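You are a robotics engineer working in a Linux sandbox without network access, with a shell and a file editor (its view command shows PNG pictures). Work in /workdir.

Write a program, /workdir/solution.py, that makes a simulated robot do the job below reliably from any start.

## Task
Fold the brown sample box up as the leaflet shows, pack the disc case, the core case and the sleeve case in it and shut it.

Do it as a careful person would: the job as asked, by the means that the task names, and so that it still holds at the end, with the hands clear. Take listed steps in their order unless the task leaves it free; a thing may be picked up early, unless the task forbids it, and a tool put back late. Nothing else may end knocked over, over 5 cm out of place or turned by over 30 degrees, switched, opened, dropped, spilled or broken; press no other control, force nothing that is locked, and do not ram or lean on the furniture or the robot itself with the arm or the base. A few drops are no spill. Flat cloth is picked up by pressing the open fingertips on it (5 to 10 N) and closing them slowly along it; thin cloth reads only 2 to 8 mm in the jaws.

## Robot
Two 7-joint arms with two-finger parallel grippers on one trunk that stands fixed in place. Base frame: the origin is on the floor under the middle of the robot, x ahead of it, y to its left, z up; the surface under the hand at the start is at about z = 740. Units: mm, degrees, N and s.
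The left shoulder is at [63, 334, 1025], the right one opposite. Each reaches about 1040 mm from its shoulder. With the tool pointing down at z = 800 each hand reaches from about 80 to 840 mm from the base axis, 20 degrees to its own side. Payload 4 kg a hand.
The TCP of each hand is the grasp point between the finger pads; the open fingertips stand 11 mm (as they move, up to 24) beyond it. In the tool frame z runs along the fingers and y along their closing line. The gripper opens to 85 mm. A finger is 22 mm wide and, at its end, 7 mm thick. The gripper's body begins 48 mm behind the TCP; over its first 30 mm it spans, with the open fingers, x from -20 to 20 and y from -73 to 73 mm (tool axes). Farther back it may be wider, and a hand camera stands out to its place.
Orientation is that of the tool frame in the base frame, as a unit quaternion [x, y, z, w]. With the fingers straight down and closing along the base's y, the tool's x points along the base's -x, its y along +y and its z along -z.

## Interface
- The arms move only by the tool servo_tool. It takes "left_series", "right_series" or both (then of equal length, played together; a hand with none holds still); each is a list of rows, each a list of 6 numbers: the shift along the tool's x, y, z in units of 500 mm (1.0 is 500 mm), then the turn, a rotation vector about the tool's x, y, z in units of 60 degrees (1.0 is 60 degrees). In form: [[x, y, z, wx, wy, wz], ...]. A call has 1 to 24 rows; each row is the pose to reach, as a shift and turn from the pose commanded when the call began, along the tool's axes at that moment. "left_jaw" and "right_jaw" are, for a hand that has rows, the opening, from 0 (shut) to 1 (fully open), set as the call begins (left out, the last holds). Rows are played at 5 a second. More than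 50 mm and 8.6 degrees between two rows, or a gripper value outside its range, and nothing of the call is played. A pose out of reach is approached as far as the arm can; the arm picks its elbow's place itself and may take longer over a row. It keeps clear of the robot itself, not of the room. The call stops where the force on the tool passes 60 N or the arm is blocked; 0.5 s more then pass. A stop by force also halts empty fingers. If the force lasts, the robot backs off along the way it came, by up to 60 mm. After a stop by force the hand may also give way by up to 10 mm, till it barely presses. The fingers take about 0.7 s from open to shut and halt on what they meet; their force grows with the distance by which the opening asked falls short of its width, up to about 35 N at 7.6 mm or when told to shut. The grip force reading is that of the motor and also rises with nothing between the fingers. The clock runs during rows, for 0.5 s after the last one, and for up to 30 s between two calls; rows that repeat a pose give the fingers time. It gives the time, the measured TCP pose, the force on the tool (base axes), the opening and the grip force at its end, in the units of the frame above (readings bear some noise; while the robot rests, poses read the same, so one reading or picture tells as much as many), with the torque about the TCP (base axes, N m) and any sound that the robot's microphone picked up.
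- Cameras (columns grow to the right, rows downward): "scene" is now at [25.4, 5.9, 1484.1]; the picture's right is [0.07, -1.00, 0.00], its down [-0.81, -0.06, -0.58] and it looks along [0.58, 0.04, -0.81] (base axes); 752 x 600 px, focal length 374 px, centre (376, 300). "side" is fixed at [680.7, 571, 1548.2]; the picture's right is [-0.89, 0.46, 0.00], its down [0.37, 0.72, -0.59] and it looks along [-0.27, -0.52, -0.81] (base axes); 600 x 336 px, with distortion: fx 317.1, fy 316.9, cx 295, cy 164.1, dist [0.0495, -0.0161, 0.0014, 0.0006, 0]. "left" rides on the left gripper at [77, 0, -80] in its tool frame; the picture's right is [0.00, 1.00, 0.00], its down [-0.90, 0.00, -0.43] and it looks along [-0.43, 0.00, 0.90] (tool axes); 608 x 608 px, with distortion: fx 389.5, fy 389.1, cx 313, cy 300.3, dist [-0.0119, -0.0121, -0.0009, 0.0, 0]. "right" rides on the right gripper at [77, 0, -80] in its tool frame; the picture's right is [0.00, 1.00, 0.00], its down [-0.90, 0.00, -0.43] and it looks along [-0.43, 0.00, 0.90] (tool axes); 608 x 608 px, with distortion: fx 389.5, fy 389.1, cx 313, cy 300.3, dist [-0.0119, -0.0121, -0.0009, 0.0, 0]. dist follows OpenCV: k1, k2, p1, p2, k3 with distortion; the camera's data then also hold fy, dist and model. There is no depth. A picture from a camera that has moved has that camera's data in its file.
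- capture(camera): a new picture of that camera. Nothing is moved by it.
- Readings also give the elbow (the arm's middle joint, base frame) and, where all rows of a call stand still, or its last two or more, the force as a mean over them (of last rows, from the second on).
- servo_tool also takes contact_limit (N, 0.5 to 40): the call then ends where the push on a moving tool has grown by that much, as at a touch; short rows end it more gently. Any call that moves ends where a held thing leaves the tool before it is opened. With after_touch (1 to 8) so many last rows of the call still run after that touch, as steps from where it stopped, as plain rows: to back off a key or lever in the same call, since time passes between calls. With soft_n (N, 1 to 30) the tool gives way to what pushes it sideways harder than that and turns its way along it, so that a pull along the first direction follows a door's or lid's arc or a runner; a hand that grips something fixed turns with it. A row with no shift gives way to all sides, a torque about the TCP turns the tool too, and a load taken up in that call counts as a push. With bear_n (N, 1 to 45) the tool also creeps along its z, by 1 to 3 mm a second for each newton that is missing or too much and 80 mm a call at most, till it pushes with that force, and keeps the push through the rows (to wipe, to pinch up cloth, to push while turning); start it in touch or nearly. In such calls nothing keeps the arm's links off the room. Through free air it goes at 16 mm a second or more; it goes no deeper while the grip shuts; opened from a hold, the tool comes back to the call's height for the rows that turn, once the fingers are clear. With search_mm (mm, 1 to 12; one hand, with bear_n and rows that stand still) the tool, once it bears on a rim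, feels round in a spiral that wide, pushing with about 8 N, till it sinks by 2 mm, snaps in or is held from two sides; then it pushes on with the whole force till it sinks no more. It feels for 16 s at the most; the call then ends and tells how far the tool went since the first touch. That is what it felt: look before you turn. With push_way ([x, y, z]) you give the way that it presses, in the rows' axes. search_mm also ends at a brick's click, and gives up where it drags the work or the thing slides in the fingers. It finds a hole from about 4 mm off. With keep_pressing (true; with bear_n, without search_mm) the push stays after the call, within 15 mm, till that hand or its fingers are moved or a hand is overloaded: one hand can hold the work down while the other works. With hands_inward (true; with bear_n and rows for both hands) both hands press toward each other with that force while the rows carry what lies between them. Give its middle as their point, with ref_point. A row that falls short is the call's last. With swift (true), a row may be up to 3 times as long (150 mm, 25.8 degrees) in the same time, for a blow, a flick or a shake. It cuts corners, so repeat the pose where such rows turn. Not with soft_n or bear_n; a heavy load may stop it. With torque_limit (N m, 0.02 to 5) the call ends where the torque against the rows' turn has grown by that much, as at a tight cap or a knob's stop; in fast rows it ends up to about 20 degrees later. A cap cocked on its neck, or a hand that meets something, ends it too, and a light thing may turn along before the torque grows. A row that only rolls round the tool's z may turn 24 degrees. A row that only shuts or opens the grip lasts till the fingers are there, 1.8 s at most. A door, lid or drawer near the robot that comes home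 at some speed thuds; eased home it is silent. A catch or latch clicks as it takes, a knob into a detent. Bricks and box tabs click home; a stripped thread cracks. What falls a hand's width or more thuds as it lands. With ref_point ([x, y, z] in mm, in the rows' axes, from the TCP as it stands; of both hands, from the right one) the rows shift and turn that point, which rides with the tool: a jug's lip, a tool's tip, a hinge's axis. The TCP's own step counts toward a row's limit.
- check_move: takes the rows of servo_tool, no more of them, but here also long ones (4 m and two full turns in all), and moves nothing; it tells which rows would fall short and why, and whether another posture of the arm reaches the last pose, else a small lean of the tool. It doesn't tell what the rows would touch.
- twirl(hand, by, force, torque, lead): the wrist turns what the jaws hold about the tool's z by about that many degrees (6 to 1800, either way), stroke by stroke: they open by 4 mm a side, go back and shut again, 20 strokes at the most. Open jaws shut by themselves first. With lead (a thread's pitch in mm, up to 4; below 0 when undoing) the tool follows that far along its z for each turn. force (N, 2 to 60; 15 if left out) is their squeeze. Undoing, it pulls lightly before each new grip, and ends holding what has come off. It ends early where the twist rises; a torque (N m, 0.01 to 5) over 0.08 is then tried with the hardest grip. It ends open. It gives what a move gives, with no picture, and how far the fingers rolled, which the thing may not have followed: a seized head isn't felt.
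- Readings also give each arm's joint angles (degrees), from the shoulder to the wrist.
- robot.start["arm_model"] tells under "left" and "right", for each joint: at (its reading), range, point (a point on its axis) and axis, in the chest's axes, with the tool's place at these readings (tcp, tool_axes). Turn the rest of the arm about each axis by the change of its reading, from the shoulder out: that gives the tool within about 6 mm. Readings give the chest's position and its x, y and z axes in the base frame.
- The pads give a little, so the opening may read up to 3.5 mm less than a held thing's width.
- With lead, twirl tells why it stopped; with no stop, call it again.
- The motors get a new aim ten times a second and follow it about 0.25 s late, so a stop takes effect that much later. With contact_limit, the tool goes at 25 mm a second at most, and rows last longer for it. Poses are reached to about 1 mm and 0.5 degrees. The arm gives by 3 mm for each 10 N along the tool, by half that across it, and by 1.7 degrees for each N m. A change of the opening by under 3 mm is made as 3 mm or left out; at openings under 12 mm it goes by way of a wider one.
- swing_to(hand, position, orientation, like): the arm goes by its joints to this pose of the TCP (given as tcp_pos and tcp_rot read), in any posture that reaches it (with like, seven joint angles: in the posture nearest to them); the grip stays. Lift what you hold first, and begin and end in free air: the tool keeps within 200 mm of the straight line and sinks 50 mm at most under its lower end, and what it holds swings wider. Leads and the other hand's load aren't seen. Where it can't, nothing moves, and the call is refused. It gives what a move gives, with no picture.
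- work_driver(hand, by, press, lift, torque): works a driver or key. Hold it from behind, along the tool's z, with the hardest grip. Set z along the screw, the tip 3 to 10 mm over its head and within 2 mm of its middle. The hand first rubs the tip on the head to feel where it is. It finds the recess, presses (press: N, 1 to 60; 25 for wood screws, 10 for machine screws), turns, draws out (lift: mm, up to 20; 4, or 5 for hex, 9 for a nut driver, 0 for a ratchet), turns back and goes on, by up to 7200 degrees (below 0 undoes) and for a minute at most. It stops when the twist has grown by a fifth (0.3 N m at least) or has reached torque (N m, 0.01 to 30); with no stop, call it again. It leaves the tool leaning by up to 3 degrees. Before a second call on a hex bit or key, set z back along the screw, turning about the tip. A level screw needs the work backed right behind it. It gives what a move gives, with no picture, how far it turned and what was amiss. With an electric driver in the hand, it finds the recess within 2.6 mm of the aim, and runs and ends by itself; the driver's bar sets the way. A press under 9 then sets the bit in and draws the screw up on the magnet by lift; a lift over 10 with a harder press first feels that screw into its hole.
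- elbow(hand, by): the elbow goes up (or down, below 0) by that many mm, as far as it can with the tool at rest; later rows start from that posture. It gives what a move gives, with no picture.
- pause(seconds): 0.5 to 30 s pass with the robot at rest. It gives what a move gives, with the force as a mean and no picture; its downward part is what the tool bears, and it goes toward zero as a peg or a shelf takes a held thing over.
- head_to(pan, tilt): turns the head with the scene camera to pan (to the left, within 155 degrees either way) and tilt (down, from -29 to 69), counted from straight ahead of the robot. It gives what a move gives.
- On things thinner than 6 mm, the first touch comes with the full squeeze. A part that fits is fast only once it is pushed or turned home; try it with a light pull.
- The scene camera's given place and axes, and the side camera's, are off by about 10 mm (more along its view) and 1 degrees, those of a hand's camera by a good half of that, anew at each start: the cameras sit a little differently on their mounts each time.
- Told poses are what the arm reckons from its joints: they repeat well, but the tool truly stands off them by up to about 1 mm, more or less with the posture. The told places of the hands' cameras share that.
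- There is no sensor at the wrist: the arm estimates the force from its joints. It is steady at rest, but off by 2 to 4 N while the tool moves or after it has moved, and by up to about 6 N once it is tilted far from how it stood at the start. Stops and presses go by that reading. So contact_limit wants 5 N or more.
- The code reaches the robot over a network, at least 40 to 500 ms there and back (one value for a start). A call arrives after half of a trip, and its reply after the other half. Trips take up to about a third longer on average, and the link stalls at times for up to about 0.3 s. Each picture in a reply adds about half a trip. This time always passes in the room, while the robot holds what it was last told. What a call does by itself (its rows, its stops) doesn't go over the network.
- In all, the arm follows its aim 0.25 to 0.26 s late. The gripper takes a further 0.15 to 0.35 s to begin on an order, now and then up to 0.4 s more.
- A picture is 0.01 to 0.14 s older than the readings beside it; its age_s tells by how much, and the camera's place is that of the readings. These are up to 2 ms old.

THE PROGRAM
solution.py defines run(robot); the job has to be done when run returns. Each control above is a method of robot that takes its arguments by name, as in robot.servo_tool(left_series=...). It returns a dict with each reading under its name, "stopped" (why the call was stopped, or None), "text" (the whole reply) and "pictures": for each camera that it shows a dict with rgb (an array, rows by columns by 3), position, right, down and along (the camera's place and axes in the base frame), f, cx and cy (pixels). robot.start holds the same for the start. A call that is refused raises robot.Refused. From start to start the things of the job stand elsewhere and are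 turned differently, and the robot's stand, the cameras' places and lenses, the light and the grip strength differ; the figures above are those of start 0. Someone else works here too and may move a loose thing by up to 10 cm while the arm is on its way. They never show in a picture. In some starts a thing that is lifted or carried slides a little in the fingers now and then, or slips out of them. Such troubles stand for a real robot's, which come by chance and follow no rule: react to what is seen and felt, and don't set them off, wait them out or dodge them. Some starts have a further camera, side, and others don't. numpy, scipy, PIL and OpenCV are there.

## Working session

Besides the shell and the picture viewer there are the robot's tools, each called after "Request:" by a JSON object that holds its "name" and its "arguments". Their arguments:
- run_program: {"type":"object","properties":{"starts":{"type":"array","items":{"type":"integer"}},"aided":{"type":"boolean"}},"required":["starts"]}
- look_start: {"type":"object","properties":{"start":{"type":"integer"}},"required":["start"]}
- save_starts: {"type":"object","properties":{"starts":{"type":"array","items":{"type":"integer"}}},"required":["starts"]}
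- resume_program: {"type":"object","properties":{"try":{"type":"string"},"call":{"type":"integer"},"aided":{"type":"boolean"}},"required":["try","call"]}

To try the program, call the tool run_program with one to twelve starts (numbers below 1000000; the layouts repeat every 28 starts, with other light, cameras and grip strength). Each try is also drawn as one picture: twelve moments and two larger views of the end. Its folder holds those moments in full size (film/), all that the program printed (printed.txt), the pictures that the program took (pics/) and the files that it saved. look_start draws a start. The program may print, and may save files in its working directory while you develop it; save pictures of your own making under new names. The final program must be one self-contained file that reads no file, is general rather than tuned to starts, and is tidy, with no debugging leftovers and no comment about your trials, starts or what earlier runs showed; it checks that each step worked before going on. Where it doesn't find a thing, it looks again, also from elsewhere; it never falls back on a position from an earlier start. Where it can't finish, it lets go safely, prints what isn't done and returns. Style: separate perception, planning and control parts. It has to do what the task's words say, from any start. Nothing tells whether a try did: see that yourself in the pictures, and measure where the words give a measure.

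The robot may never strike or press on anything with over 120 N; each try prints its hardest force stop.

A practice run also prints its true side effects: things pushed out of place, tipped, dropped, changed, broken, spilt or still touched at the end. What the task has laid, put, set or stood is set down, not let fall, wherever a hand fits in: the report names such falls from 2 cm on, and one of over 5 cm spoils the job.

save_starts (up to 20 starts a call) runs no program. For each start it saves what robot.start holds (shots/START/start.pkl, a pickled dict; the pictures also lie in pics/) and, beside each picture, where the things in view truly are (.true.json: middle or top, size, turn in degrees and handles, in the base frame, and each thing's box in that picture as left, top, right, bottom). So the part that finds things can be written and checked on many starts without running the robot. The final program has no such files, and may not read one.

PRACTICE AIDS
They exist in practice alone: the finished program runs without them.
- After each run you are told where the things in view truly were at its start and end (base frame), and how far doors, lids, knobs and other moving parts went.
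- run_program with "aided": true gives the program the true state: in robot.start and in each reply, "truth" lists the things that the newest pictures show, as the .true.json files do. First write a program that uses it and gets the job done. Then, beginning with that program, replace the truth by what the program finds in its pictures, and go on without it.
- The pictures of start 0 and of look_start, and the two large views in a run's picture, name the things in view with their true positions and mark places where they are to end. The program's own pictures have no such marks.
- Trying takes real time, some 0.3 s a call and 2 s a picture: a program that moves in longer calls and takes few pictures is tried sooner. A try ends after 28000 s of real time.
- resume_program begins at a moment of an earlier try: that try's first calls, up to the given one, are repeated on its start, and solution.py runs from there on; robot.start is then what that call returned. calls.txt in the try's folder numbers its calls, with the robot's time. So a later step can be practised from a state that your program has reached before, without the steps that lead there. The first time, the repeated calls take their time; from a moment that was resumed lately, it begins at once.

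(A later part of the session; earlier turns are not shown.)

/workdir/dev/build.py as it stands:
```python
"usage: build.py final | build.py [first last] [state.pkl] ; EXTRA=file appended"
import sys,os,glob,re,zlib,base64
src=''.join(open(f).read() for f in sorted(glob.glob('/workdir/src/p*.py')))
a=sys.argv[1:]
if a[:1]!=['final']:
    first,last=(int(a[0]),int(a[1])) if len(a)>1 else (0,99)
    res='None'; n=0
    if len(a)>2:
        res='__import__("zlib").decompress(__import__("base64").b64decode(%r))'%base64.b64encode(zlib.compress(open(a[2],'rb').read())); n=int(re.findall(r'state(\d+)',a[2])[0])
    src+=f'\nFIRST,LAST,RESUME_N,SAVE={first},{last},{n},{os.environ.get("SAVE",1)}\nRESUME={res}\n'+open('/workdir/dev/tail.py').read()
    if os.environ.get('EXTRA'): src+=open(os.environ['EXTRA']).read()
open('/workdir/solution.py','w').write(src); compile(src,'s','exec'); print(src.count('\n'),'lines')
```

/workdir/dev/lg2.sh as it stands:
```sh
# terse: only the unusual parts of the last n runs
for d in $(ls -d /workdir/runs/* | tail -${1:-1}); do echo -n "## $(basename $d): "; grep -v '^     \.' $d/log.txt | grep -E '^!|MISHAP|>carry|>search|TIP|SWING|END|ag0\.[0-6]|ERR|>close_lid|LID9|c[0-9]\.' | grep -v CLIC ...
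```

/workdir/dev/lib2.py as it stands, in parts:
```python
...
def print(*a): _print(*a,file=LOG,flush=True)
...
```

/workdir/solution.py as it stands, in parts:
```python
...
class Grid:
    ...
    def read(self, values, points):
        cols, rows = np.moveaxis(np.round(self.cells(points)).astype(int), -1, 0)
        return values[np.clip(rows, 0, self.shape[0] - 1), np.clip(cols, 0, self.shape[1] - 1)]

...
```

Request:
{"name": "run_program", "arguments": {"starts": [2030,2031,2032,2033,2034,2035,2036], "aided": false}}

```text
start 2030: the program ran to its end; ended at 638 s after 282 calls; force stops 0; side effects: none; picture: runs/062_start2030/film.png
truly, at the start (base frame, mm): brown sample box middle [521.0, 19.0, 741.0], turned 33.0 degrees; disc case middle [362.0, 279.0, 750.0], turned -28.0 degrees; brown sample box inside top [520.0, 20.0, 743.0], turned 33.0 degrees; core case middle [514.0, 343.0, 750.0], turned -85.0 degrees; sleeve case middle [299.0, -123.0, 750.0], turned 10.0 degrees; brown sample box left side middle [419.0, -48.0, 741.0], turned to 0.0 degrees (shut 90.0, open 0.0); brown sample box left front ear middle [465.0, -118.0, 741.0], turned to -0.0 degrees (shut 90.0, open 0.0); brown sample box lid flap middle [394.0, 213.0, 741.0], turned to 0.0 degrees (shut 90.0, open 0.0); brown sample box front wall middle [566.0, -50.0, 741.0], turned to -0.0 degrees (shut 90.0, open 0.0); brown sample box left back ear middle [375.0, 21.0, 741.0], turned to 0.0 degrees (shut 90.0, open 0.0); brown sample box wall top middle [579.0, -70.0, 741.0], turned to -0.0 degrees (shut 90.0, open 0.0); brown sample box right lid wing middle [527.0, 216.0, 741.0], turned to 0.0 degrees (shut 90.0, open 0.0); brown sample box inner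 wall middle [592.0, -89.0, 741.0], turned to 0.0 degrees (shut 90.0, open 0.0); brown sample box back wall middle [476.0, 88.0, 741.0], turned to -0.0 degrees (shut 90.0, open 0.0); brown sample box lid middle [434.0, 152.0, 741.0], turned to -0.0 degrees (shut 90.0, open 0.0); brown sample box left lid wing middle [339.0, 93.0, 741.0], turned to 0.0 degrees (shut 90.0, open 0.0)
truly, at the end (base frame, mm): brown sample box middle [428.0, 59.0, 741.0], turned 179.0 degrees; disc case middle [484.0, 54.0, 753.0], turned -1.0 degrees; brown sample box inside top [428.0, 57.0, 743.0], turned 179.0 degrees; core case middle [431.0, 56.0, 753.0], turned 179.0 degrees; sleeve case middle [377.0, 56.0, 753.0], turned -1.0 degrees
truly, parts that move: brown sample box left side turns from 90 (shut) to 0 (open) degrees: 0 at the start, 0 to 144.2 on the way, 89.4 at the end; brown sample box left front ear turns from 90 (shut) to 0 (open) degrees: -0 at the start, -23.4 to 155.7 on the way, 89.5 at the end; brown sample box lid flap turns from 90 (shut) to 0 (open) degrees: 0 at the start, 0 to 104.4 on the way, 85.4 at the end; brown sample box front wall turns from 90 (shut) to 0 (open) degrees: -0 at the start, -0.1 to 90.6 on the way, 89.3 at the end; brown sample box left back ear turns from 90 (shut) to 0 (open) degrees: 0 at the start, -23.3 to 161 on the way, 89.4 at the end; brown sample box wall top turns from 90 (shut) to 0 (open) degrees: -0 at the start, -0 to 89.5 on the way, 82.8 at the end; brown sample box right lid wing turns from 90 (shut) to 0 (open) degrees: 0 at the start, 0 to 172 on the way, 96.5 at the end; brown sample box inner wall turns from 90 (shut) to 0 (open) degrees: 0 at the start, 0 to 133.2 on the way, 96.2 at the end
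The box is folded, packed and shut.

start 2031: the program ran to its end; ended at 630 s after 276 calls; force stops 0; side effects: none; picture: runs/062_start2031/film.png
truly, at the start (base frame, mm): brown sample box middle [538.0, -4.0, 741.0], turned -156.0 degrees; disc case middle [418.0, 147.0, 750.0], turned -95.0 degrees; brown sample box inside top [538.0, -5.0, 743.0], turned -156.0 degrees; core case middle [381.0, 347.0, 750.0], turned 26.0 degrees; sleeve case middle [400.0, -369.0, 750.0], turned -9.0 degrees; brown sample box right lid wing middle [501.0, -197.0, 741.0], turned to 0.0 degrees (shut 90.0, open 0.0); brown sample box right back ear middle [459.0, -128.0, 741.0], turned to 0.0 degrees (shut 90.0, open 0.0); brown sample box lid middle [602.0, -149.0, 741.0], turned to -0.0 degrees (shut 90.0, open 0.0); brown sample box lid flap middle [632.0, -216.0, 741.0], turned to 0.0 degrees (shut 90.0, open 0.0); brown sample box back wall middle [571.0, -79.0, 741.0], turned to -0.0 degrees (shut 90.0, open 0.0); brown sample box inner wall middle [485.0, 115.0, 741.0], turned to 0.0 degrees (shut 90.0, open 0.0); brown sample box right side middle [426.0, -54.0, 741.0], turned to 0.0 degrees (shut 90.0, open 0.0); brown sample box wall top middle [494.0, 93.0, 741.0], turned to -0.0 degrees (shut 90.0, open 0.0); brown sample box front wall middle [504.0, 71.0, 741.0], turned to -0.0 degrees (shut 90.0, open 0.0); brown sample box left front ear middle [615.0, 123.0, 741.0], turned to -0.0 degrees (shut 90.0, open 0.0); brown sample box left lid wing middle [706.0, -106.0, 741.0], turned to 0.0 degrees (shut 90.0, open 0.0)
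truly, at the end (base frame, mm): brown sample box middle [433.0, 54.0, 741.0], turned 180.0 degrees; disc case middle [488.0, 50.0, 753.0], turned -180.0 degrees; brown sample box inside top [433.0, 52.0, 743.0], turned 180.0 degrees; core case middle [433.0, 50.0, 753.0], turned 0.0 degrees; sleeve case middle [380.0, 50.0, 753.0], turned 0.0 degrees
truly, parts that move: brown sample box right lid wing turns from 90 (shut) to 0 (open) degrees: 0 at the start, 0 to 172 on the way, 96.7 at the end; brown sample box right back ear turns from 90 (shut) to 0 (open) degrees: 0 at the start, -23 to 162.2 on the way, 90 at the end; brown sample box lid turns from 90 (shut) to 0 (open) degrees: -0 at the start, -0.6 to 94.8 on the way, 94.8 at the end; brown sample box lid flap turns from 90 (shut) to 0 (open) degrees: 0 at the start, 0 to 104.2 on the way, 84.8 at the end; brown sample box back wall turns from 90 (shut) to 0 (open) degrees: -0 at the start, -0.4 to 90.6 on the way, 87.7 at the end; brown sample box inner wall turns from 90 (shut) to 0 (open) degrees: 0 at the start, 0 to 133.8 on the way, 97.7 at the end; brown sample box right side turns from 90 (shut) to 0 (open) degrees: 0 at the start, 0 to 144.1 on the way, 89.5 at the end; brown sample box wall top turns from 90 (shut) to 0 (open) degrees: -0 at the start, -0 to 87.2 on the way, 81.2 at the end
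The box is folded, packed and shut.

start 2032: the program ran to its end; ended at 834 s after 297 calls; force stops 0; side effects: none; picture: runs/062_start2032/film.png
truly, at the start (base frame, mm): brown sample box middle [382.0, -20.0, 741.0], turned 164.0 degrees; disc case middle [292.0, 299.0, 750.0], turned 129.0 degrees; brown sample box inside top [381.0, -21.0, 743.0], turned 164.0 degrees; core case middle [474.0, 217.0, 750.0], turned 109.0 degrees; sleeve case middle [370.0, -326.0, 750.0], turned -88.0 degrees; brown sample box left back ear middle [477.0, -131.0, 741.0], turned to 0.0 degrees (shut 90.0, open 0.0); brown sample box left lid wing middle [446.0, -206.0, 741.0], turned to 0.0 degrees (shut 90.0, open 0.0); brown sample box left side middle [499.0, -53.0, 741.0], turned to 0.0 degrees (shut 90.0, open 0.0); brown sample box back wall middle [359.0, -99.0, 741.0], turned to -0.0 degrees (shut 90.0, open 0.0); brown sample box lid middle [339.0, -173.0, 741.0], turned to -0.0 degrees (shut 90.0, open 0.0); leaflet middle [693.0, 65.0, 873.0], turned -77.0 degrees; brown sample box lid flap middle [319.0, -243.0, 741.0], turned to 0.0 degrees (shut 90.0, open 0.0); brown sample box left front ear middle [522.0, 28.0, 741.0], turned to -0.0 degrees (shut 90.0, open 0.0); brown sample box inner wall middle [417.0, 105.0, 741.0], turned to 0.0 degrees (shut 90.0, open 0.0); brown sample box wall top middle [411.0, 82.0, 741.0], turned to -0.0 degrees (shut 90.0, open 0.0); brown sample box front wall middle [404.0, 59.0, 741.0], turned to -0.0 degrees (shut 90.0, open 0.0)
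truly, at the end (base frame, mm): brown sample box middle [364.0, 37.0, 741.0], turned -180.0 degrees; disc case middle [422.0, 34.0, 753.0], turned 0.0 degrees; brown sample box inside top [364.0, 36.0, 743.0], turned -180.0 degrees; core case middle [364.0, 33.0, 753.0], turned 0.0 degrees; sleeve case middle [307.0, 32.0, 753.0], turned 180.0 degrees
truly, parts that move: brown sample box left back ear turns from 90 (shut) to 0 (open) degrees: 0 at the start, -18.7 to 160.3 on the way, 89.4 at the end; brown sample box left lid wing turns from 90 (shut) to 0 (open) degrees: 0 at the start, 0 to 172 on the way, 96.7 at the end; brown sample box left side turns from 90 (shut) to 0 (open) degrees: 0 at the start, 0 to 142.6 on the way, 89.5 at the end; brown sample box back wall turns from 90 (shut) to 0 (open) degrees: -0 at the start, -0.3 to 90.6 on the way, 88.1 at the end; brown sample box lid turns from 90 (shut) to 0 (open) degrees: -0 at the start, -0.1 to 94.5 on the way, 94.5 at the end; brown sample box lid flap turns from 90 (shut) to 0 (open) degrees: 0 at the start, 0 to 102.8 on the way, 85.1 at the end; brown sample box left front ear turns from 90 (shut) to 0 (open) degrees: -0 at the start, -18.7 to 155.3 on the way, 89.5 at the end; brown sample box inner wall turns from 90 (shut) to 0 (open) degrees: 0 at the start, 0 to 133.3 on the way, 96.2 at the end
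The box is folded, packed and shut.

start 2033: the program ran to its end; ended at 621 s after 265 calls; force stops 0; side effects: none; picture: runs/062_start2033/film.png
truly, at the start (base frame, mm): brown sample box middle [458.0, 59.0, 741.0], turned 142.0 degrees; disc case middle [278.0, 184.0, 750.0], turned 20.0 degrees; brown sample box inside top [457.0, 57.0, 743.0], turned 142.0 degrees; core case middle [529.0, 339.0, 750.0], turned -10.0 degrees; sleeve case middle [427.0, -299.0, 750.0], turned -4.0 degrees; brown sample box left lid wing middle [446.0, -138.0, 741.0], turned to 0.0 degrees (shut 90.0, open 0.0); brown sample box right front ear middle [414.0, 200.0, 741.0], turned to -0.0 degrees (shut 90.0, open 0.0); brown sample box left back ear middle [503.0, -81.0, 741.0], turned to 0.0 degrees (shut 90.0, open 0.0); brown sample box lid middle [359.0, -66.0, 741.0], turned to -0.0 degrees (shut 90.0, open 0.0); brown sample box lid flap middle [314.0, -123.0, 741.0], turned to 0.0 degrees (shut 90.0, open 0.0); brown sample box back wall middle [407.0, -6.0, 741.0], turned to -0.0 degrees (shut 90.0, open 0.0); brown sample box inner wall middle [538.0, 160.0, 741.0], turned to 0.0 degrees (shut 90.0, open 0.0); brown sample box wall top middle [524.0, 142.0, 741.0], turned to -0.0 degrees (shut 90.0, open 0.0); brown sample box left side middle [554.0, -17.0, 741.0], turned to 0.0 degrees (shut 90.0, open 0.0); brown sample box front wall middle [509.0, 123.0, 741.0], turned to -0.0 degrees (shut 90.0, open 0.0); brown sample box right side middle [362.0, 134.0, 741.0], turned to 0.0 degrees (shut 90.0, open 0.0)
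truly, at the end (base frame, mm): brown sample box middle [427.0, 58.0, 741.0], turned -180.0 degrees; disc case middle [482.0, 54.0, 753.0], turned 0.0 degrees; brown sample box inside top [427.0, 56.0, 743.0], turned -180.0 degrees; core case middle [427.0, 54.0, 753.0], turned 1.0 degrees; sleeve case middle [372.0, 52.0, 753.0], turned 0.0 degrees
truly, parts that move: brown sample box left lid wing turns from 90 (shut) to 0 (open) degrees: 0 at the start, 0 to 172 on the way, 96 at the end; brown sample box right front ear turns from 90 (shut) to 0 (open) degrees: -0 at the start, -22.8 to 156.4 on the way, 89.5 at the end; brown sample box left back ear turns from 90 (shut) to 0 (open) degrees: 0 at the start, -20.2 to 160 on the way, 89.3 at the end; brown sample box lid turns from 90 (shut) to 0 (open) degrees: -0 at the start, -0 to 95.3 on the way, 95.3 at the end; brown sample box lid flap turns from 90 (shut) to 0 (open) degrees: 0 at the start, 0 to 101.1 on the way, 84.1 at the end; brown sample box back wall turns from 90 (shut) to 0 (open) degrees: -0 at the start, -0.5 to 90.6 on the way, 87.1 at the end; brown sample box inner wall turns from 90 (shut) to 0 (open) degrees: 0 at the start, 0 to 135.6 on the way, 100.1 at the end; brown sample box wall top turns from 90 (shut) to 0 (open) degrees: -0 at the start, -0 to 88 on the way, 78.8 at the end
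The box is folded, packed and shut.

start 2034: the program ran to its end; ended at 734 s after 295 calls; force stops 0; side effects: none; picture: runs/062_start2034/film.png
truly, at the start (base frame, mm): brown sample box middle [377.0, 119.0, 741.0], turned -100.0 degrees; disc case middle [451.0, 303.0, 750.0], turned 169.0 degrees; brown sample box inside top [379.0, 119.0, 743.0], turned -100.0 degrees; core case middle [543.0, 305.0, 750.0], turned 137.0 degrees; sleeve case middle [410.0, -250.0, 750.0], turned 107.0 degrees; brown sample box right side middle [356.0, -1.0, 741.0], turned to 0.0 degrees (shut 90.0, open 0.0); brown sample box right back ear middle [437.0, -14.0, 741.0], turned to 0.0 degrees (shut 90.0, open 0.0); brown sample box right front ear middle [274.0, 13.0, 741.0], turned to -0.0 degrees (shut 90.0, open 0.0); brown sample box right lid wing middle [518.0, -18.0, 741.0], turned to 0.0 degrees (shut 90.0, open 0.0); brown sample box left back ear middle [478.0, 226.0, 741.0], turned to 0.0 degrees (shut 90.0, open 0.0); brown sample box left side middle [398.0, 240.0, 741.0], turned to 0.0 degrees (shut 90.0, open 0.0); brown sample box back wall middle [458.0, 106.0, 741.0], turned to -0.0 degrees (shut 90.0, open 0.0); brown sample box left lid wing middle [555.0, 203.0, 741.0], turned to 0.0 degrees (shut 90.0, open 0.0); brown sample box front wall middle [296.0, 133.0, 741.0], turned to -0.0 degrees (shut 90.0, open 0.0); brown sample box wall top middle [272.0, 137.0, 741.0], turned to -0.0 degrees (shut 90.0, open 0.0); brown sample box lid middle [534.0, 93.0, 741.0], turned to -0.0 degrees (shut 90.0, open 0.0)
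truly, at the end (base frame, mm): brown sample box middle [424.0, 53.0, 741.0], turned 180.0 degrees; disc case middle [484.0, 48.0, 753.0], turned 180.0 degrees; brown sample box inside top [424.0, 51.0, 743.0], turned 180.0 degrees; core case middle [425.0, 47.0, 753.0], turned -180.0 degrees; sleeve case middle [370.0, 48.0, 753.0], turned 0.0 degrees
truly, parts that move: brown sample box right side turns from 90 (shut) to 0 (open) degrees: 0 at the start, 0 to 145 on the way, 88.6 at the end; brown sample box right back ear turns from 90 (shut) to 0 (open) degrees: 0 at the start, -25.4 to 159.3 on the way, 89.4 at the end; brown sample box right front ear turns from 90 (shut) to 0 (open) degrees: -0 at the start, -25.4 to 158.7 on the way, 89.5 at the end; brown sample box right lid wing turns from 90 (shut) to 0 (open) degrees: 0 at the start, 0 to 172 on the way, 97.6 at the end; brown sample box left back ear turns from 90 (shut) to 0 (open) degrees: 0 at the start, -23.8 to 158.6 on the way, 89.4 at the end; brown sample box left side turns from 90 (shut) to 0 (open) degrees: 0 at the start, 0 to 144.4 on the way, 89.5 at the end; brown sample box back wall turns from 90 (shut) to 0 (open) degrees: -0 at the start, -0.4 to 90.6 on the way, 88.1 at the end; brown sample box left lid wing turns from 90 (shut) to 0 (open) degrees: 0 at the start, 0 to 172 on the way, 96.3 at the end
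The box is folded, packed and shut.

start 2035: the program ran to its end; ended at 615 s after 280 calls; force stops 0; side effects: none; picture: runs/062_start2035/film.png
truly, at the start (base frame, mm): brown sample box middle [463.0, -90.0, 741.0], turned -111.0 degrees; disc case middle [394.0, 185.0, 750.0], turned -101.0 degrees; brown sample box inside top [464.0, -91.0, 743.0], turned -111.0 degrees; core case middle [556.0, 141.0, 750.0], turned 26.0 degrees; sleeve case middle [396.0, -312.0, 750.0], turned 61.0 degrees; brown sample box left side middle [506.0, 24.0, 741.0], turned to 0.0 degrees (shut 90.0, open 0.0); brown sample box right lid wing middle [574.0, -252.0, 741.0], turned to 0.0 degrees (shut 90.0, open 0.0); brown sample box left front ear middle [427.0, 53.0, 741.0], turned to -0.0 degrees (shut 90.0, open 0.0); brown sample box left back ear middle [582.0, -5.0, 741.0], turned to 0.0 degrees (shut 90.0, open 0.0); brown sample box right back ear middle [496.0, -233.0, 741.0], turned to 0.0 degrees (shut 90.0, open 0.0); brown sample box right side middle [419.0, -205.0, 741.0], turned to 0.0 degrees (shut 90.0, open 0.0); brown sample box left lid wing middle [654.0, -43.0, 741.0], turned to 0.0 degrees (shut 90.0, open 0.0); brown sample box lid middle [612.0, -147.0, 741.0], turned to -0.0 degrees (shut 90.0, open 0.0); brown sample box front wall middle [386.0, -61.0, 741.0], turned to -0.0 degrees (shut 90.0, open 0.0); brown sample box back wall middle [540.0, -119.0, 741.0], turned to -0.0 degrees (shut 90.0, open 0.0); brown sample box lid flap middle [679.0, -173.0, 741.0], turned to 0.0 degrees (shut 90.0, open 0.0)
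truly, at the end (base frame, mm): brown sample box middle [429.0, 58.0, 741.0], turned 180.0 degrees; disc case middle [483.0, 53.0, 753.0], turned 180.0 degrees; brown sample box inside top [429.0, 56.0, 743.0], turned 180.0 degrees; core case middle [429.0, 53.0, 753.0], turned 0.0 degrees; sleeve case middle [375.0, 53.0, 753.0], turned 0.0 degrees
truly, parts that move: brown sample box left side turns from 90 (shut) to 0 (open) degrees: 0 at the start, 0 to 143.6 on the way, 89.5 at the end; brown sample box right lid wing turns from 90 (shut) to 0 (open) degrees: 0 at the start, 0 to 172 on the way, 96.3 at the end; brown sample box left front ear turns from 90 (shut) to 0 (open) degrees: -0 at the start, -21.6 to 156.1 on the way, 89.5 at the end; brown sample box left back ear turns from 90 (shut) to 0 (open) degrees: 0 at the start, -21.5 to 158.8 on the way, 89.3 at the end; brown sample box right back ear turns from 90 (shut) to 0 (open) degrees: 0 at the start, -24.1 to 161.5 on the way, 90 at the end; brown sample box right side turns from 90 (shut) to 0 (open) degrees: 0 at the start, 0 to 144.5 on the way, 89.5 at the end; brown sample box left lid wing turns from 90 (shut) to 0 (open) degrees: 0 at the start, 0 to 172 on the way, 96 at the end; brown sample box lid turns from 90 (shut) to 0 (open) degrees: -0 at the start, -0.3 to 94.8 on the way, 94.8 at the end
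The box is folded, packed and shut.

start 2036: the program ran to its end; ended at 652 s after 298 calls; force stops 0; side effects: none; picture: runs/062_start2036/film.png
truly, at the start (base frame, mm): brown sample box middle [397.0, 122.0, 741.0], turned -85.0 degrees; disc case middle [436.0, 339.0, 750.0], turned -3.0 degrees; brown sample box inside top [398.0, 122.0, 743.0], turned -85.0 degrees; core case middle [557.0, 346.0, 750.0], turned -132.0 degrees; sleeve case middle [378.0, -147.0, 750.0], turned -53.0 degrees; brown sample box right side middle [408.0, 0.0, 741.0], turned to 0.0 degrees (shut 90.0, open 0.0); brown sample box right front ear middle [324.0, -7.0, 741.0], turned to -0.0 degrees (shut 90.0, open 0.0); brown sample box right back ear middle [489.0, 8.0, 741.0], turned to 0.0 degrees (shut 90.0, open 0.0); brown sample box front wall middle [315.0, 114.0, 741.0], turned to -0.0 degrees (shut 90.0, open 0.0); brown sample box wall top middle [291.0, 112.0, 741.0], turned to -0.0 degrees (shut 90.0, open 0.0); brown sample box inner wall middle [268.0, 110.0, 741.0], turned to 0.0 degrees (shut 90.0, open 0.0); brown sample box back wall middle [479.0, 129.0, 741.0], turned to -0.0 degrees (shut 90.0, open 0.0); brown sample box right lid wing middle [568.0, 25.0, 741.0], turned to 0.0 degrees (shut 90.0, open 0.0); brown sample box lid middle [555.0, 137.0, 741.0], turned to -0.0 degrees (shut 90.0, open 0.0); brown sample box left side middle [385.0, 244.0, 741.0], turned to 0.0 degrees (shut 90.0, open 0.0); brown sample box left front ear middle [302.0, 236.0, 741.0], turned to -0.0 degrees (shut 90.0, open 0.0)
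truly, at the end (base frame, mm): brown sample box middle [392.0, 64.0, 741.0], turned 180.0 degrees; disc case middle [447.0, 58.0, 753.0], turned 0.0 degrees; brown sample box inside top [392.0, 62.0, 743.0], turned 180.0 degrees; core case middle [394.0, 60.0, 753.0], turned 180.0 degrees; sleeve case middle [340.0, 59.0, 753.0], turned 0.0 degrees
truly, parts that move: brown sample box right side turns from 90 (shut) to 0 (open) degrees: 0 at the start, 0 to 144.1 on the way, 89.4 at the end; brown sample box right front ear turns from 90 (shut) to 0 (open) degrees: -0 at the start, -22.9 to 156.8 on the way, 89.5 at the end; brown sample box right back ear turns from 90 (shut) to 0 (open) degrees: 0 at the start, -22.8 to 160.2 on the way, 90.8 at the end; brown sample box front wall turns from 90 (shut) to 0 (open) degrees: -0 at the start, -0.1 to 90.7 on the way, 89.5 at the end; brown sample box wall top turns from 90 (shut) to 0 (open) degrees: -0 at the start, -0 to 87.9 on the way, 75.5 at the end; brown sample box inner wall turns from 90 (shut) to 0 (open) degrees: 0 at the start, 0 to 136.8 on the way, 103.2 at the end; brown sample box back wall turns from 90 (shut) to 0 (open) degrees: -0 at the start, -0.3 to 90.6 on the way, 88.3 at the end; brown sample box right lid wing turns from 90 (shut) to 0 (open) degrees: 0 at the start, 0 to 172 on the way, 96.3 at the end
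The box is folded, packed and shut.
```

```bash
cd /workdir && H=16 bash dev/lg2.sh 7
```

```text
## 062_start2030: SWING l; disc l44; sleeve l44; r c0.4; disc l74; core l74; sleeve l74; >close_lid; L281 BW89 LID91 FL89; END n=282 t=638 r468;  looks=18
## 062_start2031: disc l44; l c0.1; disc l74; core l74; sleeve r74; MISHAP 235 carry the sleeve case is not between the fingers; sleeve r74; >close_lid; L275 BW89 LID91 FL89; END n=276 t=630 r462;  looks=18
## 062_start2032: core l44 c0.5; SWING l; sleeve r44; l c0.0; disc r74 c0.6; core l74; sleeve r74; !255 travel/set_down heard: thud | stop 12 (right): HTL; MISHAP 255 carry ; sleeve r74; >close_lid; L296 BW89 LID91 FL89; END n=297 t=833 r563;  looks=19
## 062_start2033: disc r44; l c0.1; disc r74; core l74; sleeve r74; >close_lid; L264 BW88 LID91 FL89; END n=265 t=621 r480;  looks=17
## 062_start2034: disc l74; core l44; sleeve r44; l c0.2; disc l74; core l74; sleeve r74; >close_lid; L294 BW89 LID91 FL89; END n=295 t=734 r553;  looks=19
## 062_start2035: disc l44; core l44; l c0.2; disc l74; core l74; sleeve r74; >close_lid; !274 close_lid/action stop 3 (right): HTL; L279 ag0.79 BW89 LID91 FL89; END n=280 t=615 r455;  looks=18
## 062_start2036: SWING l; disc l44; core l44; sleeve l44; l c0.2; disc l74; core l74; sleeve l74; >close_lid; L297 BW89 LID91 FL89; END n=298 t=652 r502;  looks=19
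```

```bash
cd /workdir && mkdir -p src_v3 && cp src/* src_v3/ && python3 dev/build.py final && grep -n -i -E 'open\(|pickle|truth|debug|TODO|start [0-9]|print\(' solution.py; python3 - <<'E'
import ast,re
s=open('/workdir/solution.py').read(); t=ast.parse(s)
names=[n.name for n in ast.walk(t) if isinstance(n,(ast.FunctionDef,ast.ClassDef))]
for n in t.body:
    if isinstance(n,ast.Assign): names+=[x.id for tg in n.targets for x in ast.walk(tg) if isinstance(x,ast.Name)]
    if isinstance(n,(ast.Import,ast.ImportFrom)): names+=[(a.asname or a.name) for a in n.names]
print('unused:',[n for n in set(names) if len(re.findall(r'\b'+n+r'\b',s))<2], 'long:',[i+1 for i,l in enumerate(s.splitlines()) if len(l)>120])
print([l.strip() for l in s.splitlines() if l.strip().startswith('#') and '====' not in l and '-----' not in l])
E
sed -i 's/, and returns where it is left//' src/p5_job.py; grep -n 'returns where it is left' src/*.py
```

```text
1833 lines
1015:        def footprint(frame):
1019:        swept = sum(footprint(frame) for frame in next(self.slides(box, goal))[1][:5]) > 0
1021:        return TABLE_GRID.distance_to(grown(swept, 4) | grown(footprint(box.frame), 9) | circle)
1826:            print(f"Stopped, because {trouble}. Not done: " + "; ".join(what for what, _ in steps[done:]) + ".")
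1829:        print("The box is folded, packed and shut.")
1833:        print(f"The hands could not be moved aside: {trouble}")
unused: [] long: []
['# Geometry', '# Perception', "# The offset keeps the solver's relative steps from vanishing for values near zero.", '# Planning', '# Control', "# The lid's angle to ask for, and the lid's and flap's angles and the radius at which the other hand guides the flap.", '# The job']
src/p5_job.py:86:        """Pinches a raised side and slides the blank over the table to the goal; returns where it is left."""
```

```bash
cd /workdir && sed -i 's/ to the goal; returns where it is left\./ to the goal./' src/p5_job.py && cp src/* src_v3/ && python3 dev/build.py final && md5sum solution.py
```

```text
1833 lines
83e47e2883d5977488a56ad1ad378b67  solution.py
```

Request:
{"name": "run_program", "arguments": {"starts": [2037,2038,2039,2040,2041,2042,2043], "aided": false}}

```text
start 2037: the program ran to its end; ended at 713 s after 268 calls; force stops 0; side effects: none; picture: runs/063_start2037/film.png
truly, at the start (base frame, mm): brown sample box middle [445.0, 47.0, 741.0], turned 173.0 degrees; disc case middle [332.0, 331.0, 750.0], turned -46.0 degrees; brown sample box inside top [445.0, 45.0, 743.0], turned 173.0 degrees; core case middle [461.0, 282.0, 750.0], turned -136.0 degrees; sleeve case middle [422.0, -301.0, 750.0], turned -139.0 degrees; brown sample box left lid wing middle [535.0, -128.0, 741.0], turned to 0.0 degrees (shut 90.0, open 0.0); brown sample box lid middle [425.0, -111.0, 741.0], turned to -0.0 degrees (shut 90.0, open 0.0); brown sample box lid flap middle [415.0, -183.0, 741.0], turned to 0.0 degrees (shut 90.0, open 0.0); brown sample box left back ear middle [556.0, -50.0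, 741.0], turned to 0.0 degrees (shut 90.0, open 0.0); brown sample box back wall middle [435.0, -35.0, 741.0], turned to -0.0 degrees (shut 90.0, open 0.0); brown sample box left side middle [566.0, 31.0, 741.0], turned to 0.0 degrees (shut 90.0, open 0.0); brown sample box inner wall middle [462.0, 175.0, 741.0], turned to 0.0 degrees (shut 90.0, open 0.0); brown sample box right lid wing middle [313.0, -99.0, 741.0], turned to 0.0 degrees (shut 90.0, open 0.0); brown sample box wall top middle [459.0, 152.0, 741.0], turned to -0.0 degrees (shut 90.0, open 0.0); brown sample box right back ear middle [314.0, -19.0, 741.0], turned to 0.0 degrees (shut 90.0, open 0.0); brown sample box front wall middle [456.0, 128.0, 741.0], turned to -0.0 degrees (shut 90.0, open 0.0)
truly, at the end (base frame, mm): brown sample box middle [421.0, 56.0, 741.0], turned -180.0 degrees; disc case middle [477.0, 50.0, 753.0], turned 0.0 degrees; brown sample box inside top [421.0, 54.0, 743.0], turned -180.0 degrees; core case middle [422.0, 51.0, 753.0], turned -180.0 degrees; sleeve case middle [366.0, 50.0, 753.0], turned 179.0 degrees
truly, parts that move: brown sample box left lid wing turns from 90 (shut) to 0 (open) degrees: 0 at the start, 0 to 172 on the way, 96.4 at the end; brown sample box lid turns from 90 (shut) to 0 (open) degrees: -0 at the start, -0.1 to 94.7 on the way, 94.7 at the end; brown sample box lid flap turns from 90 (shut) to 0 (open) degrees: 0 at the start, 0 to 98.3 on the way, 84.6 at the end; brown sample box left back ear turns from 90 (shut) to 0 (open) degrees: 0 at the start, -20.3 to 160.5 on the way, 89.3 at the end; brown sample box back wall turns from 90 (shut) to 0 (open) degrees: -0 at the start, -0.3 to 90.6 on the way, 87.8 at the end; brown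 sample box left side turns from 90 (shut) to 0 (open) degrees: 0 at the start, 0 to 143.2 on the way, 89.5 at the end; brown sample box inner wall turns from 90 (shut) to 0 (open) degrees: 0 at the start, 0 to 138.2 on the way, 98 at the end; brown sample box right lid wing turns from 90 (shut) to 0 (open) degrees: 0 at the start, 0 to 172 on the way, 98 at the end
The box is folded, packed and shut.

start 2038: the program ran to its end; ended at 611 s after 276 calls; force stops 0; side effects: none; picture: runs/063_start2038/film.png
truly, at the start (base frame, mm): brown sample box middle [367.0, -102.0, 741.0], turned -80.0 degrees; disc case middle [674.0, 235.0, 750.0], turned 5.0 degrees; brown sample box inside top [368.0, -102.0, 743.0], turned -80.0 degrees; core case middle [404.0, 116.0, 750.0], turned 39.0 degrees; sleeve case middle [442.0, -335.0, 750.0], turned -64.0 degrees; brown sample box right back ear middle [468.0, -208.0, 741.0], turned to 0.0 degrees (shut 90.0, open 0.0); brown sample box right lid wing middle [545.0, -185.0, 741.0], turned to 0.0 degrees (shut 90.0, open 0.0); brown sample box right side middle [387.0, -223.0, 741.0], turned to 0.0 degrees (shut 90.0, open 0.0); brown sample box back wall middle [448.0, -88.0, 741.0], turned to -0.0 degrees (shut 90.0, open 0.0); brown sample box lid middle [524.0, -75.0, 741.0], turned to -0.0 degrees (shut 90.0, open 0.0); brown sample box lid flap middle [595.0, -63.0, 741.0], turned to 0.0 degrees (shut 90.0, open 0.0); brown sample box right front ear middle [305.0, -237.0, 741.0], turned to 0.0 degrees (shut 90.0, open 0.0); brown sample box front wall middle [285.0, -116.0, 741.0], turned to -0.0 degrees (shut 90.0, open 0.0); brown sample box left lid wing middle [507.0, 36.0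, 741.0], turned to 0.0 degrees (shut 90.0, open 0.0); brown sample box left back ear middle [426.0, 32.0, 741.0], turned to 0.0 degrees (shut 90.0, open 0.0); brown sample box wall top middle [262.0, -120.0, 741.0], turned to -0.0 degrees (shut 90.0, open 0.0)
truly, at the end (base frame, mm): brown sample box middle [431.0, 57.0, 741.0], turned 180.0 degrees; disc case middle [484.0, 51.0, 753.0], turned 0.0 degrees; brown sample box inside top [431.0, 55.0, 743.0], turned 180.0 degrees; core case middle [430.0, 52.0, 753.0], turned 0.0 degrees; sleeve case middle [377.0, 51.0, 753.0], turned 0.0 degrees
truly, parts that move: brown sample box right back ear turns from 90 (shut) to 0 (open) degrees: 0 at the start, -23.6 to 158.9 on the way, 89.6 at the end; brown sample box right lid wing turns from 90 (shut) to 0 (open) degrees: 0 at the start, 0 to 172 on the way, 96.3 at the end; brown sample box right side turns from 90 (shut) to 0 (open) degrees: 0 at the start, 0 to 144.4 on the way, 88.3 at the end; brown sample box back wall turns from 90 (shut) to 0 (open) degrees: -0 at the start, -0.8 to 90.6 on the way, 87.1 at the end; brown sample box lid turns from 90 (shut) to 0 (open) degrees: -0 at the start, -0.1 to 95.1 on the way, 95.1 at the end; brown sample box lid flap turns from 90 (shut) to 0 (open) degrees: 0 at the start, 0 to 101.4 on the way, 84.3 at the end; brown sample box right front ear turns from 90 (shut) to 0 (open) degrees: 0 at the start, -23.6 to 156.6 on the way, 89.5 at the end; brown sample box front wall turns from 90 (shut) to 0 (open) degrees: -0 at the start, -0.1 to 90.6 on the way, 89.5 at the end
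The box is folded, packed and shut.

start 2039: the program ran to its end; ended at 635 s after 278 calls; force stops 0; side effects: none; picture: runs/063_start2039/film.png
truly, at the start (base frame, mm): brown sample box middle [562.0, 6.0, 741.0], turned -171.0 degrees; disc case middle [420.0, 299.0, 750.0], turned 159.0 degrees; brown sample box inside top [563.0, 5.0, 743.0], turned -171.0 degrees; core case middle [299.0, 108.0, 750.0], turned -168.0 degrees; sleeve case middle [397.0, -282.0, 750.0], turned 70.0 degrees; brown sample box right lid wing middle [477.0, -171.0, 741.0], turned to 0.0 degrees (shut 90.0, open 0.0); brown sample box lid middle [587.0, -151.0, 741.0], turned to -0.0 degrees (shut 90.0, open 0.0); brown sample box right back ear middle [455.0, -93.0, 741.0], turned to 0.0 degrees (shut 90.0, open 0.0); brown sample box back wall middle [575.0, -75.0, 741.0], turned to -0.0 degrees (shut 90.0, open 0.0); brown sample box lid flap middle [599.0, -223.0, 741.0], turned to 0.0 degrees (shut 90.0, open 0.0); brown sample box right side middle [442.0, -13.0, 741.0], turned to 0.0 degrees (shut 90.0, open 0.0); brown sample box left lid wing middle [698.0, -136.0, 741.0], turned to 0.0 degrees (shut 90.0, open 0.0); brown sample box left back ear middle [696.0, -55.0, 741.0], turned to 0.0 degrees (shut 90.0, open 0.0); brown sample box inner wall middle [542.0, 134.0, 741.0], turned to 0.0 degrees (shut 90.0, open 0.0); brown sample box wall top middle [546.0, 111.0, 741.0], turned to -0.0 degrees (shut 90.0, open 0.0); brown sample box left side middle [683.0, 26.0, 741.0], turned to 0.0 degrees (shut 90.0, open 0.0)
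truly, at the end (base frame, mm): brown sample box middle [427.0, 56.0, 741.0], turned 180.0 degrees; disc case middle [483.0, 52.0, 753.0], turned 179.0 degrees; brown sample box inside top [427.0, 54.0, 743.0], turned 180.0 degrees; core case middle [427.0, 52.0, 753.0], turned 180.0 degrees; sleeve case middle [370.0, 53.0, 753.0], turned -1.0 degrees
truly, parts that move: brown sample box right lid wing turns from 90 (shut) to 0 (open) degrees: 0 at the start, 0 to 172 on the way, 96.7 at the end; brown sample box lid turns from 90 (shut) to 0 (open) degrees: -0 at the start, -0.2 to 95 on the way, 95 at the end; brown sample box right back ear turns from 90 (shut) to 0 (open) degrees: 0 at the start, -19.1 to 163.5 on the way, 89.4 at the end; brown sample box back wall turns from 90 (shut) to 0 (open) degrees: -0 at the start, -0.2 to 90.6 on the way, 87.4 at the end; brown sample box lid flap turns from 90 (shut) to 0 (open) degrees: 0 at the start, 0 to 103.8 on the way, 84.5 at the end; brown sample box right side turns from 90 (shut) to 0 (open) degrees: 0 at the start, 0 to 142.7 on the way, 89.4 at the end; brown sample box left lid wing turns from 90 (shut) to 0 (open) degrees: 0 at the start, 0 to 172 on the way, 96.6 at the end; brown sample box left back ear turns from 90 (shut) to 0 (open) degrees: 0 at the start, -23.8 to 157.2 on the way, 89.3 at the end
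The box is folded, packed and shut.

start 2040: the program ran to its end; ended at 734 s after 292 calls; force stops 0; side effects: none; picture: runs/063_start2040/film.png
truly, at the start (base frame, mm): brown sample box middle [562.0, 11.0, 741.0], turned 149.0 degrees; disc case middle [327.0, 206.0, 750.0], turned 57.0 degrees; brown sample box inside top [561.0, 10.0, 743.0], turned 149.0 degrees; core case middle [545.0, 278.0, 750.0], turned -47.0 degrees; sleeve case middle [446.0, -281.0, 750.0], turned 37.0 degrees; brown sample box lid middle [479.0, -125.0, 741.0], turned to -0.0 degrees (shut 90.0, open 0.0); brown sample box lid flap middle [441.0, -187.0, 741.0], turned to 0.0 degrees (shut 90.0, open 0.0); brown sample box right lid wing middle [382.0, -68.0, 741.0], turned to 0.0 degrees (shut 90.0, open 0.0); brown sample box back wall middle [519.0, -59.0, 741.0], turned to -0.0 degrees (shut 90.0, open 0.0); brown sample box left lid wing middle [573.0, -185.0, 741.0], turned to 0.0 degrees (shut 90.0, open 0.0); brown sample box right back ear middle [415.0, 5.0, 741.0], turned to 0.0 degrees (shut 90.0, open 0.0); brown sample box left back ear middle [623.0, -122.0, 741.0], turned to 0.0 degrees (shut 90.0, open 0.0); brown sample box right front ear middle [501.0, 146.0, 741.0], turned to -0.0 degrees (shut 90.0, open 0.0); brown sample box right side middle [457.0, 75.0, 741.0], turned to 0.0 degrees (shut 90.0, open 0.0); brown sample box left side middle [666.0, -52.0, 741.0], turned to 0.0 degrees (shut 90.0, open 0.0); brown sample box inner wall middle [629.0, 122.0, 741.0], turned to 0.0 degrees (shut 90.0, open 0.0)
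truly, at the end (base frame, mm): brown sample box middle [430.0, 53.0, 741.0], turned 179.0 degrees; disc case middle [484.0, 47.0, 753.0], turned -1.0 degrees; brown sample box inside top [430.0, 51.0, 743.0], turned 179.0 degrees; core case middle [429.0, 48.0, 753.0], turned -1.0 degrees; sleeve case middle [375.0, 49.0, 753.0], turned -2.0 degrees
truly, parts that move: brown sample box lid turns from 90 (shut) to 0 (open) degrees: -0 at the start, -0.1 to 94.5 on the way, 94.5 at the end; brown sample box lid flap turns from 90 (shut) to 0 (open) degrees: 0 at the start, 0 to 100.7 on the way, 84.9 at the end; brown sample box right lid wing turns from 90 (shut) to 0 (open) degrees: 0 at the start, 0 to 172 on the way, 97.5 at the end; brown sample box back wall turns from 90 (shut) to 0 (open) degrees: -0 at the start, -0.2 to 90.6 on the way, 87.1 at the end; brown sample box left lid wing turns from 90 (shut) to 0 (open) degrees: 0 at the start, 0 to 172 on the way, 95.7 at the end; brown sample box right back ear turns from 90 (shut) to 0 (open) degrees: 0 at the start, -20.2 to 162.9 on the way, 89.4 at the end; brown sample box left back ear turns from 90 (shut) to 0 (open) degrees: 0 at the start, -18.6 to 157.6 on the way, 89.3 at the end; brown sample box right front ear turns from 90 (shut) to 0 (open) degrees: -0 at the start, -20.2 to 157.6 on the way, 89.5 at the end
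The box is folded, packed and shut.

start 2041: the program ran to its end; ended at 747 s after 290 calls; force stops 1, the hardest at 60 N; side effects: none; picture: runs/063_start2041/film.png
truly, at the start (base frame, mm): brown sample box middle [552.0, -38.0, 741.0], turned 15.0 degrees; disc case middle [556.0, 297.0, 750.0], turned -176.0 degrees; brown sample box inside top [551.0, -37.0, 743.0], turned 15.0 degrees; core case middle [406.0, 299.0, 750.0], turned -138.0 degrees; sleeve case middle [457.0, -368.0, 750.0], turned 30.0 degrees; brown sample box lid flap middle [490.0, 185.0, 741.0], turned to 0.0 degrees (shut 90.0, open 0.0); brown sample box lid middle [510.0, 115.0, 741.0], turned to -0.0 degrees (shut 90.0, open 0.0); brown sample box right lid wing middle [617.0, 147.0, 741.0], turned to 0.0 degrees (shut 90.0, open 0.0); brown sample box left front ear middle [457.0, -152.0, 741.0], turned to -0.0 degrees (shut 90.0, open 0.0); brown sample box inner wall middle [586.0, -163.0, 741.0], turned to 0.0 degrees (shut 90.0, open 0.0); brown sample box left lid wing middle [401.0, 88.0, 741.0], turned to 0.0 degrees (shut 90.0, open 0.0); brown sample box back wall middle [530.0, 41.0, 741.0], turned to -0.0 degrees (shut 90.0, open 0.0); brown sample box wall top middle [580.0, -141.0, 741.0], turned to -0.0 degrees (shut 90.0, open 0.0); brown sample box front wall middle [574.0, -118.0, 741.0], turned to -0.0 degrees (shut 90.0, open 0.0); brown sample box right back ear middle [648.0, 72.0, 741.0], turned to 0.0 degrees (shut 90.0, open 0.0); brown sample box left side middle [434.0, -71.0, 741.0], turned to 0.0 degrees (shut 90.0, open 0.0)
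truly, at the end (base frame, mm): brown sample box middle [516.0, 96.0, 741.0], turned 175.0 degrees; disc case middle [571.0, 87.0, 753.0], turned 175.0 degrees; brown sample box inside top [516.0, 95.0, 743.0], turned 175.0 degrees; core case middle [515.0, 91.0, 753.0], turned 175.0 degrees; sleeve case middle [463.0, 96.0, 753.0], turned -5.0 degrees
truly, parts that move: brown sample box lid flap turns from 90 (shut) to 0 (open) degrees: 0 at the start, 0 to 102.3 on the way, 85.9 at the end; brown sample box lid turns from 90 (shut) to 0 (open) degrees: -0 at the start, -0.1 to 93.8 on the way, 93.8 at the end; brown sample box right lid wing turns from 90 (shut) to 0 (open) degrees: 0 at the start, 0 to 172 on the way, 97.6 at the end; brown sample box left front ear turns from 90 (shut) to 0 (open) degrees: -0 at the start, -22.1 to 157.6 on the way, 89.5 at the end; brown sample box inner wall turns from 90 (shut) to 0 (open) degrees: 0 at the start, 0 to 137.5 on the way, 99.3 at the end; brown sample box left lid wing turns from 90 (shut) to 0 (open) degrees: 0 at the start, 0 to 172 on the way, 96.2 at the end; brown sample box back wall turns from 90 (shut) to 0 (open) degrees: -0 at the start, -0.3 to 90.6 on the way, 88 at the end; brown sample box wall top turns from 90 (shut) to 0 (open) degrees: -0 at the start, -0 to 87.3 on the way, 79.5 at the end
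The box is folded, packed and shut.

start 2042: the program ran to its end; ended at 638 s after 266 calls; force stops 0; side effects: none; picture: runs/063_start2042/film.png
truly, at the start (base frame, mm): brown sample box middle [442.0, -42.0, 741.0], turned -84.0 degrees; disc case middle [516.0, 255.0, 750.0], turned -74.0 degrees; brown sample box inside top [444.0, -42.0, 743.0], turned -84.0 degrees; core case middle [458.0, 419.0, 750.0], turned 169.0 degrees; sleeve case middle [307.0, -285.0, 750.0], turned -147.0 degrees; brown sample box left back ear middle [511.0, 88.0, 741.0], turned to 0.0 degrees (shut 90.0, open 0.0); brown sample box left side middle [429.0, 80.0, 741.0], turned to 0.0 degrees (shut 90.0, open 0.0); brown sample box right side middle [455.0, -163.0, 741.0], turned to 0.0 degrees (shut 90.0, open 0.0); brown sample box left lid wing middle [591.0, 86.0, 741.0], turned to 0.0 degrees (shut 90.0, open 0.0); brown sample box right front ear middle [372.0, -172.0, 741.0], turned to -0.0 degrees (shut 90.0, open 0.0); brown sample box right back ear middle [536.0, -155.0, 741.0], turned to 0.0 degrees (shut 90.0, open 0.0); leaflet middle [776.0, 192.0, 873.0], turned -85.0 degrees; brown sample box left front ear middle [346.0, 70.0, 741.0], turned to -0.0 degrees (shut 90.0, open 0.0); brown sample box front wall middle [360.0, -51.0, 741.0], turned to -0.0 degrees (shut 90.0, open 0.0); brown sample box wall top middle [337.0, -53.0, 741.0], turned to -0.0 degrees (shut 90.0, open 0.0); brown sample box back wall middle [524.0, -33.0, 741.0], turned to -0.0 degrees (shut 90.0, open 0.0)
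truly, at the end (base frame, mm): brown sample box middle [430.0, 55.0, 741.0], turned 180.0 degrees; disc case middle [486.0, 49.0, 753.0], turned -1.0 degrees; brown sample box inside top [430.0, 53.0, 743.0], turned 180.0 degrees; core case middle [431.0, 50.0, 753.0], turned 180.0 degrees; sleeve case middle [376.0, 51.0, 753.0], turned 0.0 degrees
truly, parts that move: brown sample box left back ear turns from 90 (shut) to 0 (open) degrees: 0 at the start, -20.6 to 160.7 on the way, 89.4 at the end; brown sample box left side turns from 90 (shut) to 0 (open) degrees: 0 at the start, 0 to 143.3 on the way, 89.4 at the end; brown sample box right side turns from 90 (shut) to 0 (open) degrees: 0 at the start, 0 to 144.9 on the way, 89.4 at the end; brown sample box left lid wing turns from 90 (shut) to 0 (open) degrees: 0 at the start, 0 to 172 on the way, 96.4 at the end; brown sample box right front ear turns from 90 (shut) to 0 (open) degrees: -0 at the start, -25 to 157.9 on the way, 89.5 at the end; brown sample box right back ear turns from 90 (shut) to 0 (open) degrees: 0 at the start, -25 to 162.9 on the way, 90.1 at the end; brown sample box left front ear turns from 90 (shut) to 0 (open) degrees: -0 at the start, -20.6 to 157.6 on the way, 89.5 at the end; brown sample box front wall turns from 90 (shut) to 0 (open) degrees: -0 at the start, -0.1 to 90.7 on the way, 89.4 at the end
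The box is folded, packed and shut.

start 2043: the program ran to its end; ended at 636 s after 281 calls; force stops 0; side effects: none; picture: runs/063_start2043/film.png
truly, at the start (base frame, mm): brown sample box middle [415.0, -117.0, 741.0], turned -28.0 degrees; disc case middle [394.0, 170.0, 750.0], turned -74.0 degrees; brown sample box inside top [416.0, -116.0, 743.0], turned -28.0 degrees; core case middle [454.0, 275.0, 750.0], turned 114.0 degrees; sleeve case middle [389.0, -377.0, 750.0], turned -38.0 degrees; brown sample box right front ear middle [484.0, -248.0, 741.0], turned to -0.0 degrees (shut 90.0, open 0.0); brown sample box right side middle [523.0, -174.0, 741.0], turned to 0.0 degrees (shut 90.0, open 0.0); brown sample box lid flap middle [522.0, 89.0, 741.0], turned to 0.0 degrees (shut 90.0, open 0.0); brown sample box right back ear middle [561.0, -101.0, 741.0], turned to 0.0 degrees (shut 90.0, open 0.0); brown sample box front wall middle [377.0, -190.0, 741.0], turned to -0.0 degrees (shut 90.0, open 0.0); brown sample box wall top middle [366.0, -211.0, 741.0], turned to -0.0 degrees (shut 90.0, open 0.0); brown sample box inner wall middle [355.0, -232.0, 741.0], turned to 0.0 degrees (shut 90.0, open 0.0); brown sample box lid middle [489.0, 24.0, 741.0], turned to -0.0 degrees (shut 90.0, open 0.0); brown sample box back wall middle [453.0, -44.0, 741.0], turned to -0.0 degrees (shut 90.0, open 0.0); brown sample box left lid wing middle [391.0, 78.0, 741.0], turned to 0.0 degrees (shut 90.0, open 0.0); brown sample box right lid wing middle [589.0, -25.0, 741.0], turned to 0.0 degrees (shut 90.0, open 0.0)
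truly, at the end (base frame, mm): brown sample box middle [431.0, 55.0, 741.0], turned 180.0 degrees; disc case middle [489.0, 51.0, 753.0], turned 180.0 degrees; brown sample box inside top [431.0, 54.0, 743.0], turned 180.0 degrees; core case middle [432.0, 51.0, 753.0], turned 180.0 degrees; sleeve case middle [376.0, 53.0, 753.0], turned 0.0 degrees
truly, parts that move: brown sample box right front ear turns from 90 (shut) to 0 (open) degrees: -0 at the start, -23.4 to 158.8 on the way, 89.5 at the end; brown sample box right side turns from 90 (shut) to 0 (open) degrees: 0 at the start, 0 to 144.3 on the way, 89.5 at the end; brown sample box lid flap turns from 90 (shut) to 0 (open) degrees: 0 at the start, 0 to 104.1 on the way, 84.8 at the end; brown sample box right back ear turns from 90 (shut) to 0 (open) degrees: 0 at the start, -23.3 to 161 on the way, 90.2 at the end; brown sample box front wall turns from 90 (shut) to 0 (open) degrees: -0 at the start, -0.1 to 90.6 on the way, 89.4 at the end; brown sample box wall top turns from 90 (shut) to 0 (open) degrees: -0 at the start, -0 to 87.1 on the way, 78 at the end; brown sample box inner wall turns from 90 (shut) to 0 (open) degrees: 0 at the start, 0 to 135.6 on the way, 100.8 at the end; brown sample box lid turns from 90 (shut) to 0 (open) degrees: -0 at the start, -0.1 to 94.8 on the way, 94.8 at the end
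The box is folded, packed and shut.
```

```bash
cd /workdir; d=runs/063_start2041; ls $d $d/film | tr '\n' ' '; grep -n -i -E 'stop|force' $d/calls.txt | head -5 | cut -c1-200; grep -n capture $d/calls.txt | awk '{printf "%s@%s ", $1,$2}' | sed 's/[0-9]*://g'
```

```text
runs/063_start2041: calls.txt film film.png pics printed.txt solution.py  runs/063_start2041/film: 00_0s.png 01_21s.png 02_59s.png 03_84s.png 04_135s.png 05_170s.png 06_239s.png 07_303s.png 08_423s.png 09_524s.png 10_684s.png 11_747s.png 4@9.4 6@14.5 7@15.1 9@21.0 10@21.5 12@25.4 13@25.9 15@32.3 20@41.4 26@52.9 27@53.5 29@57.3 34@66.1 40@76.6 41@77.1 54@120.3 55@120.8 63@143.5 64@144.1 79@194.6 80@195.2 95@243.5 96@244.1 111@292.9 112@293.5 125@328.2 126@328.8 143@372.9 144@373.5 160@415.9 161@416.5 176@457.1 177@457.7 192@497.9 193@498.4 205@528.5 206@529.1 217@557.4 218@558.0 227@590.2 228@590.8 230@596.0 235@606.6 241@620.0 242@620.5 244@625.6 249@636.2 255@650.1 256@650.7 258@655.5 264@670.9 270@684.0 271@684.6 288@741.8 289@742.3 
```

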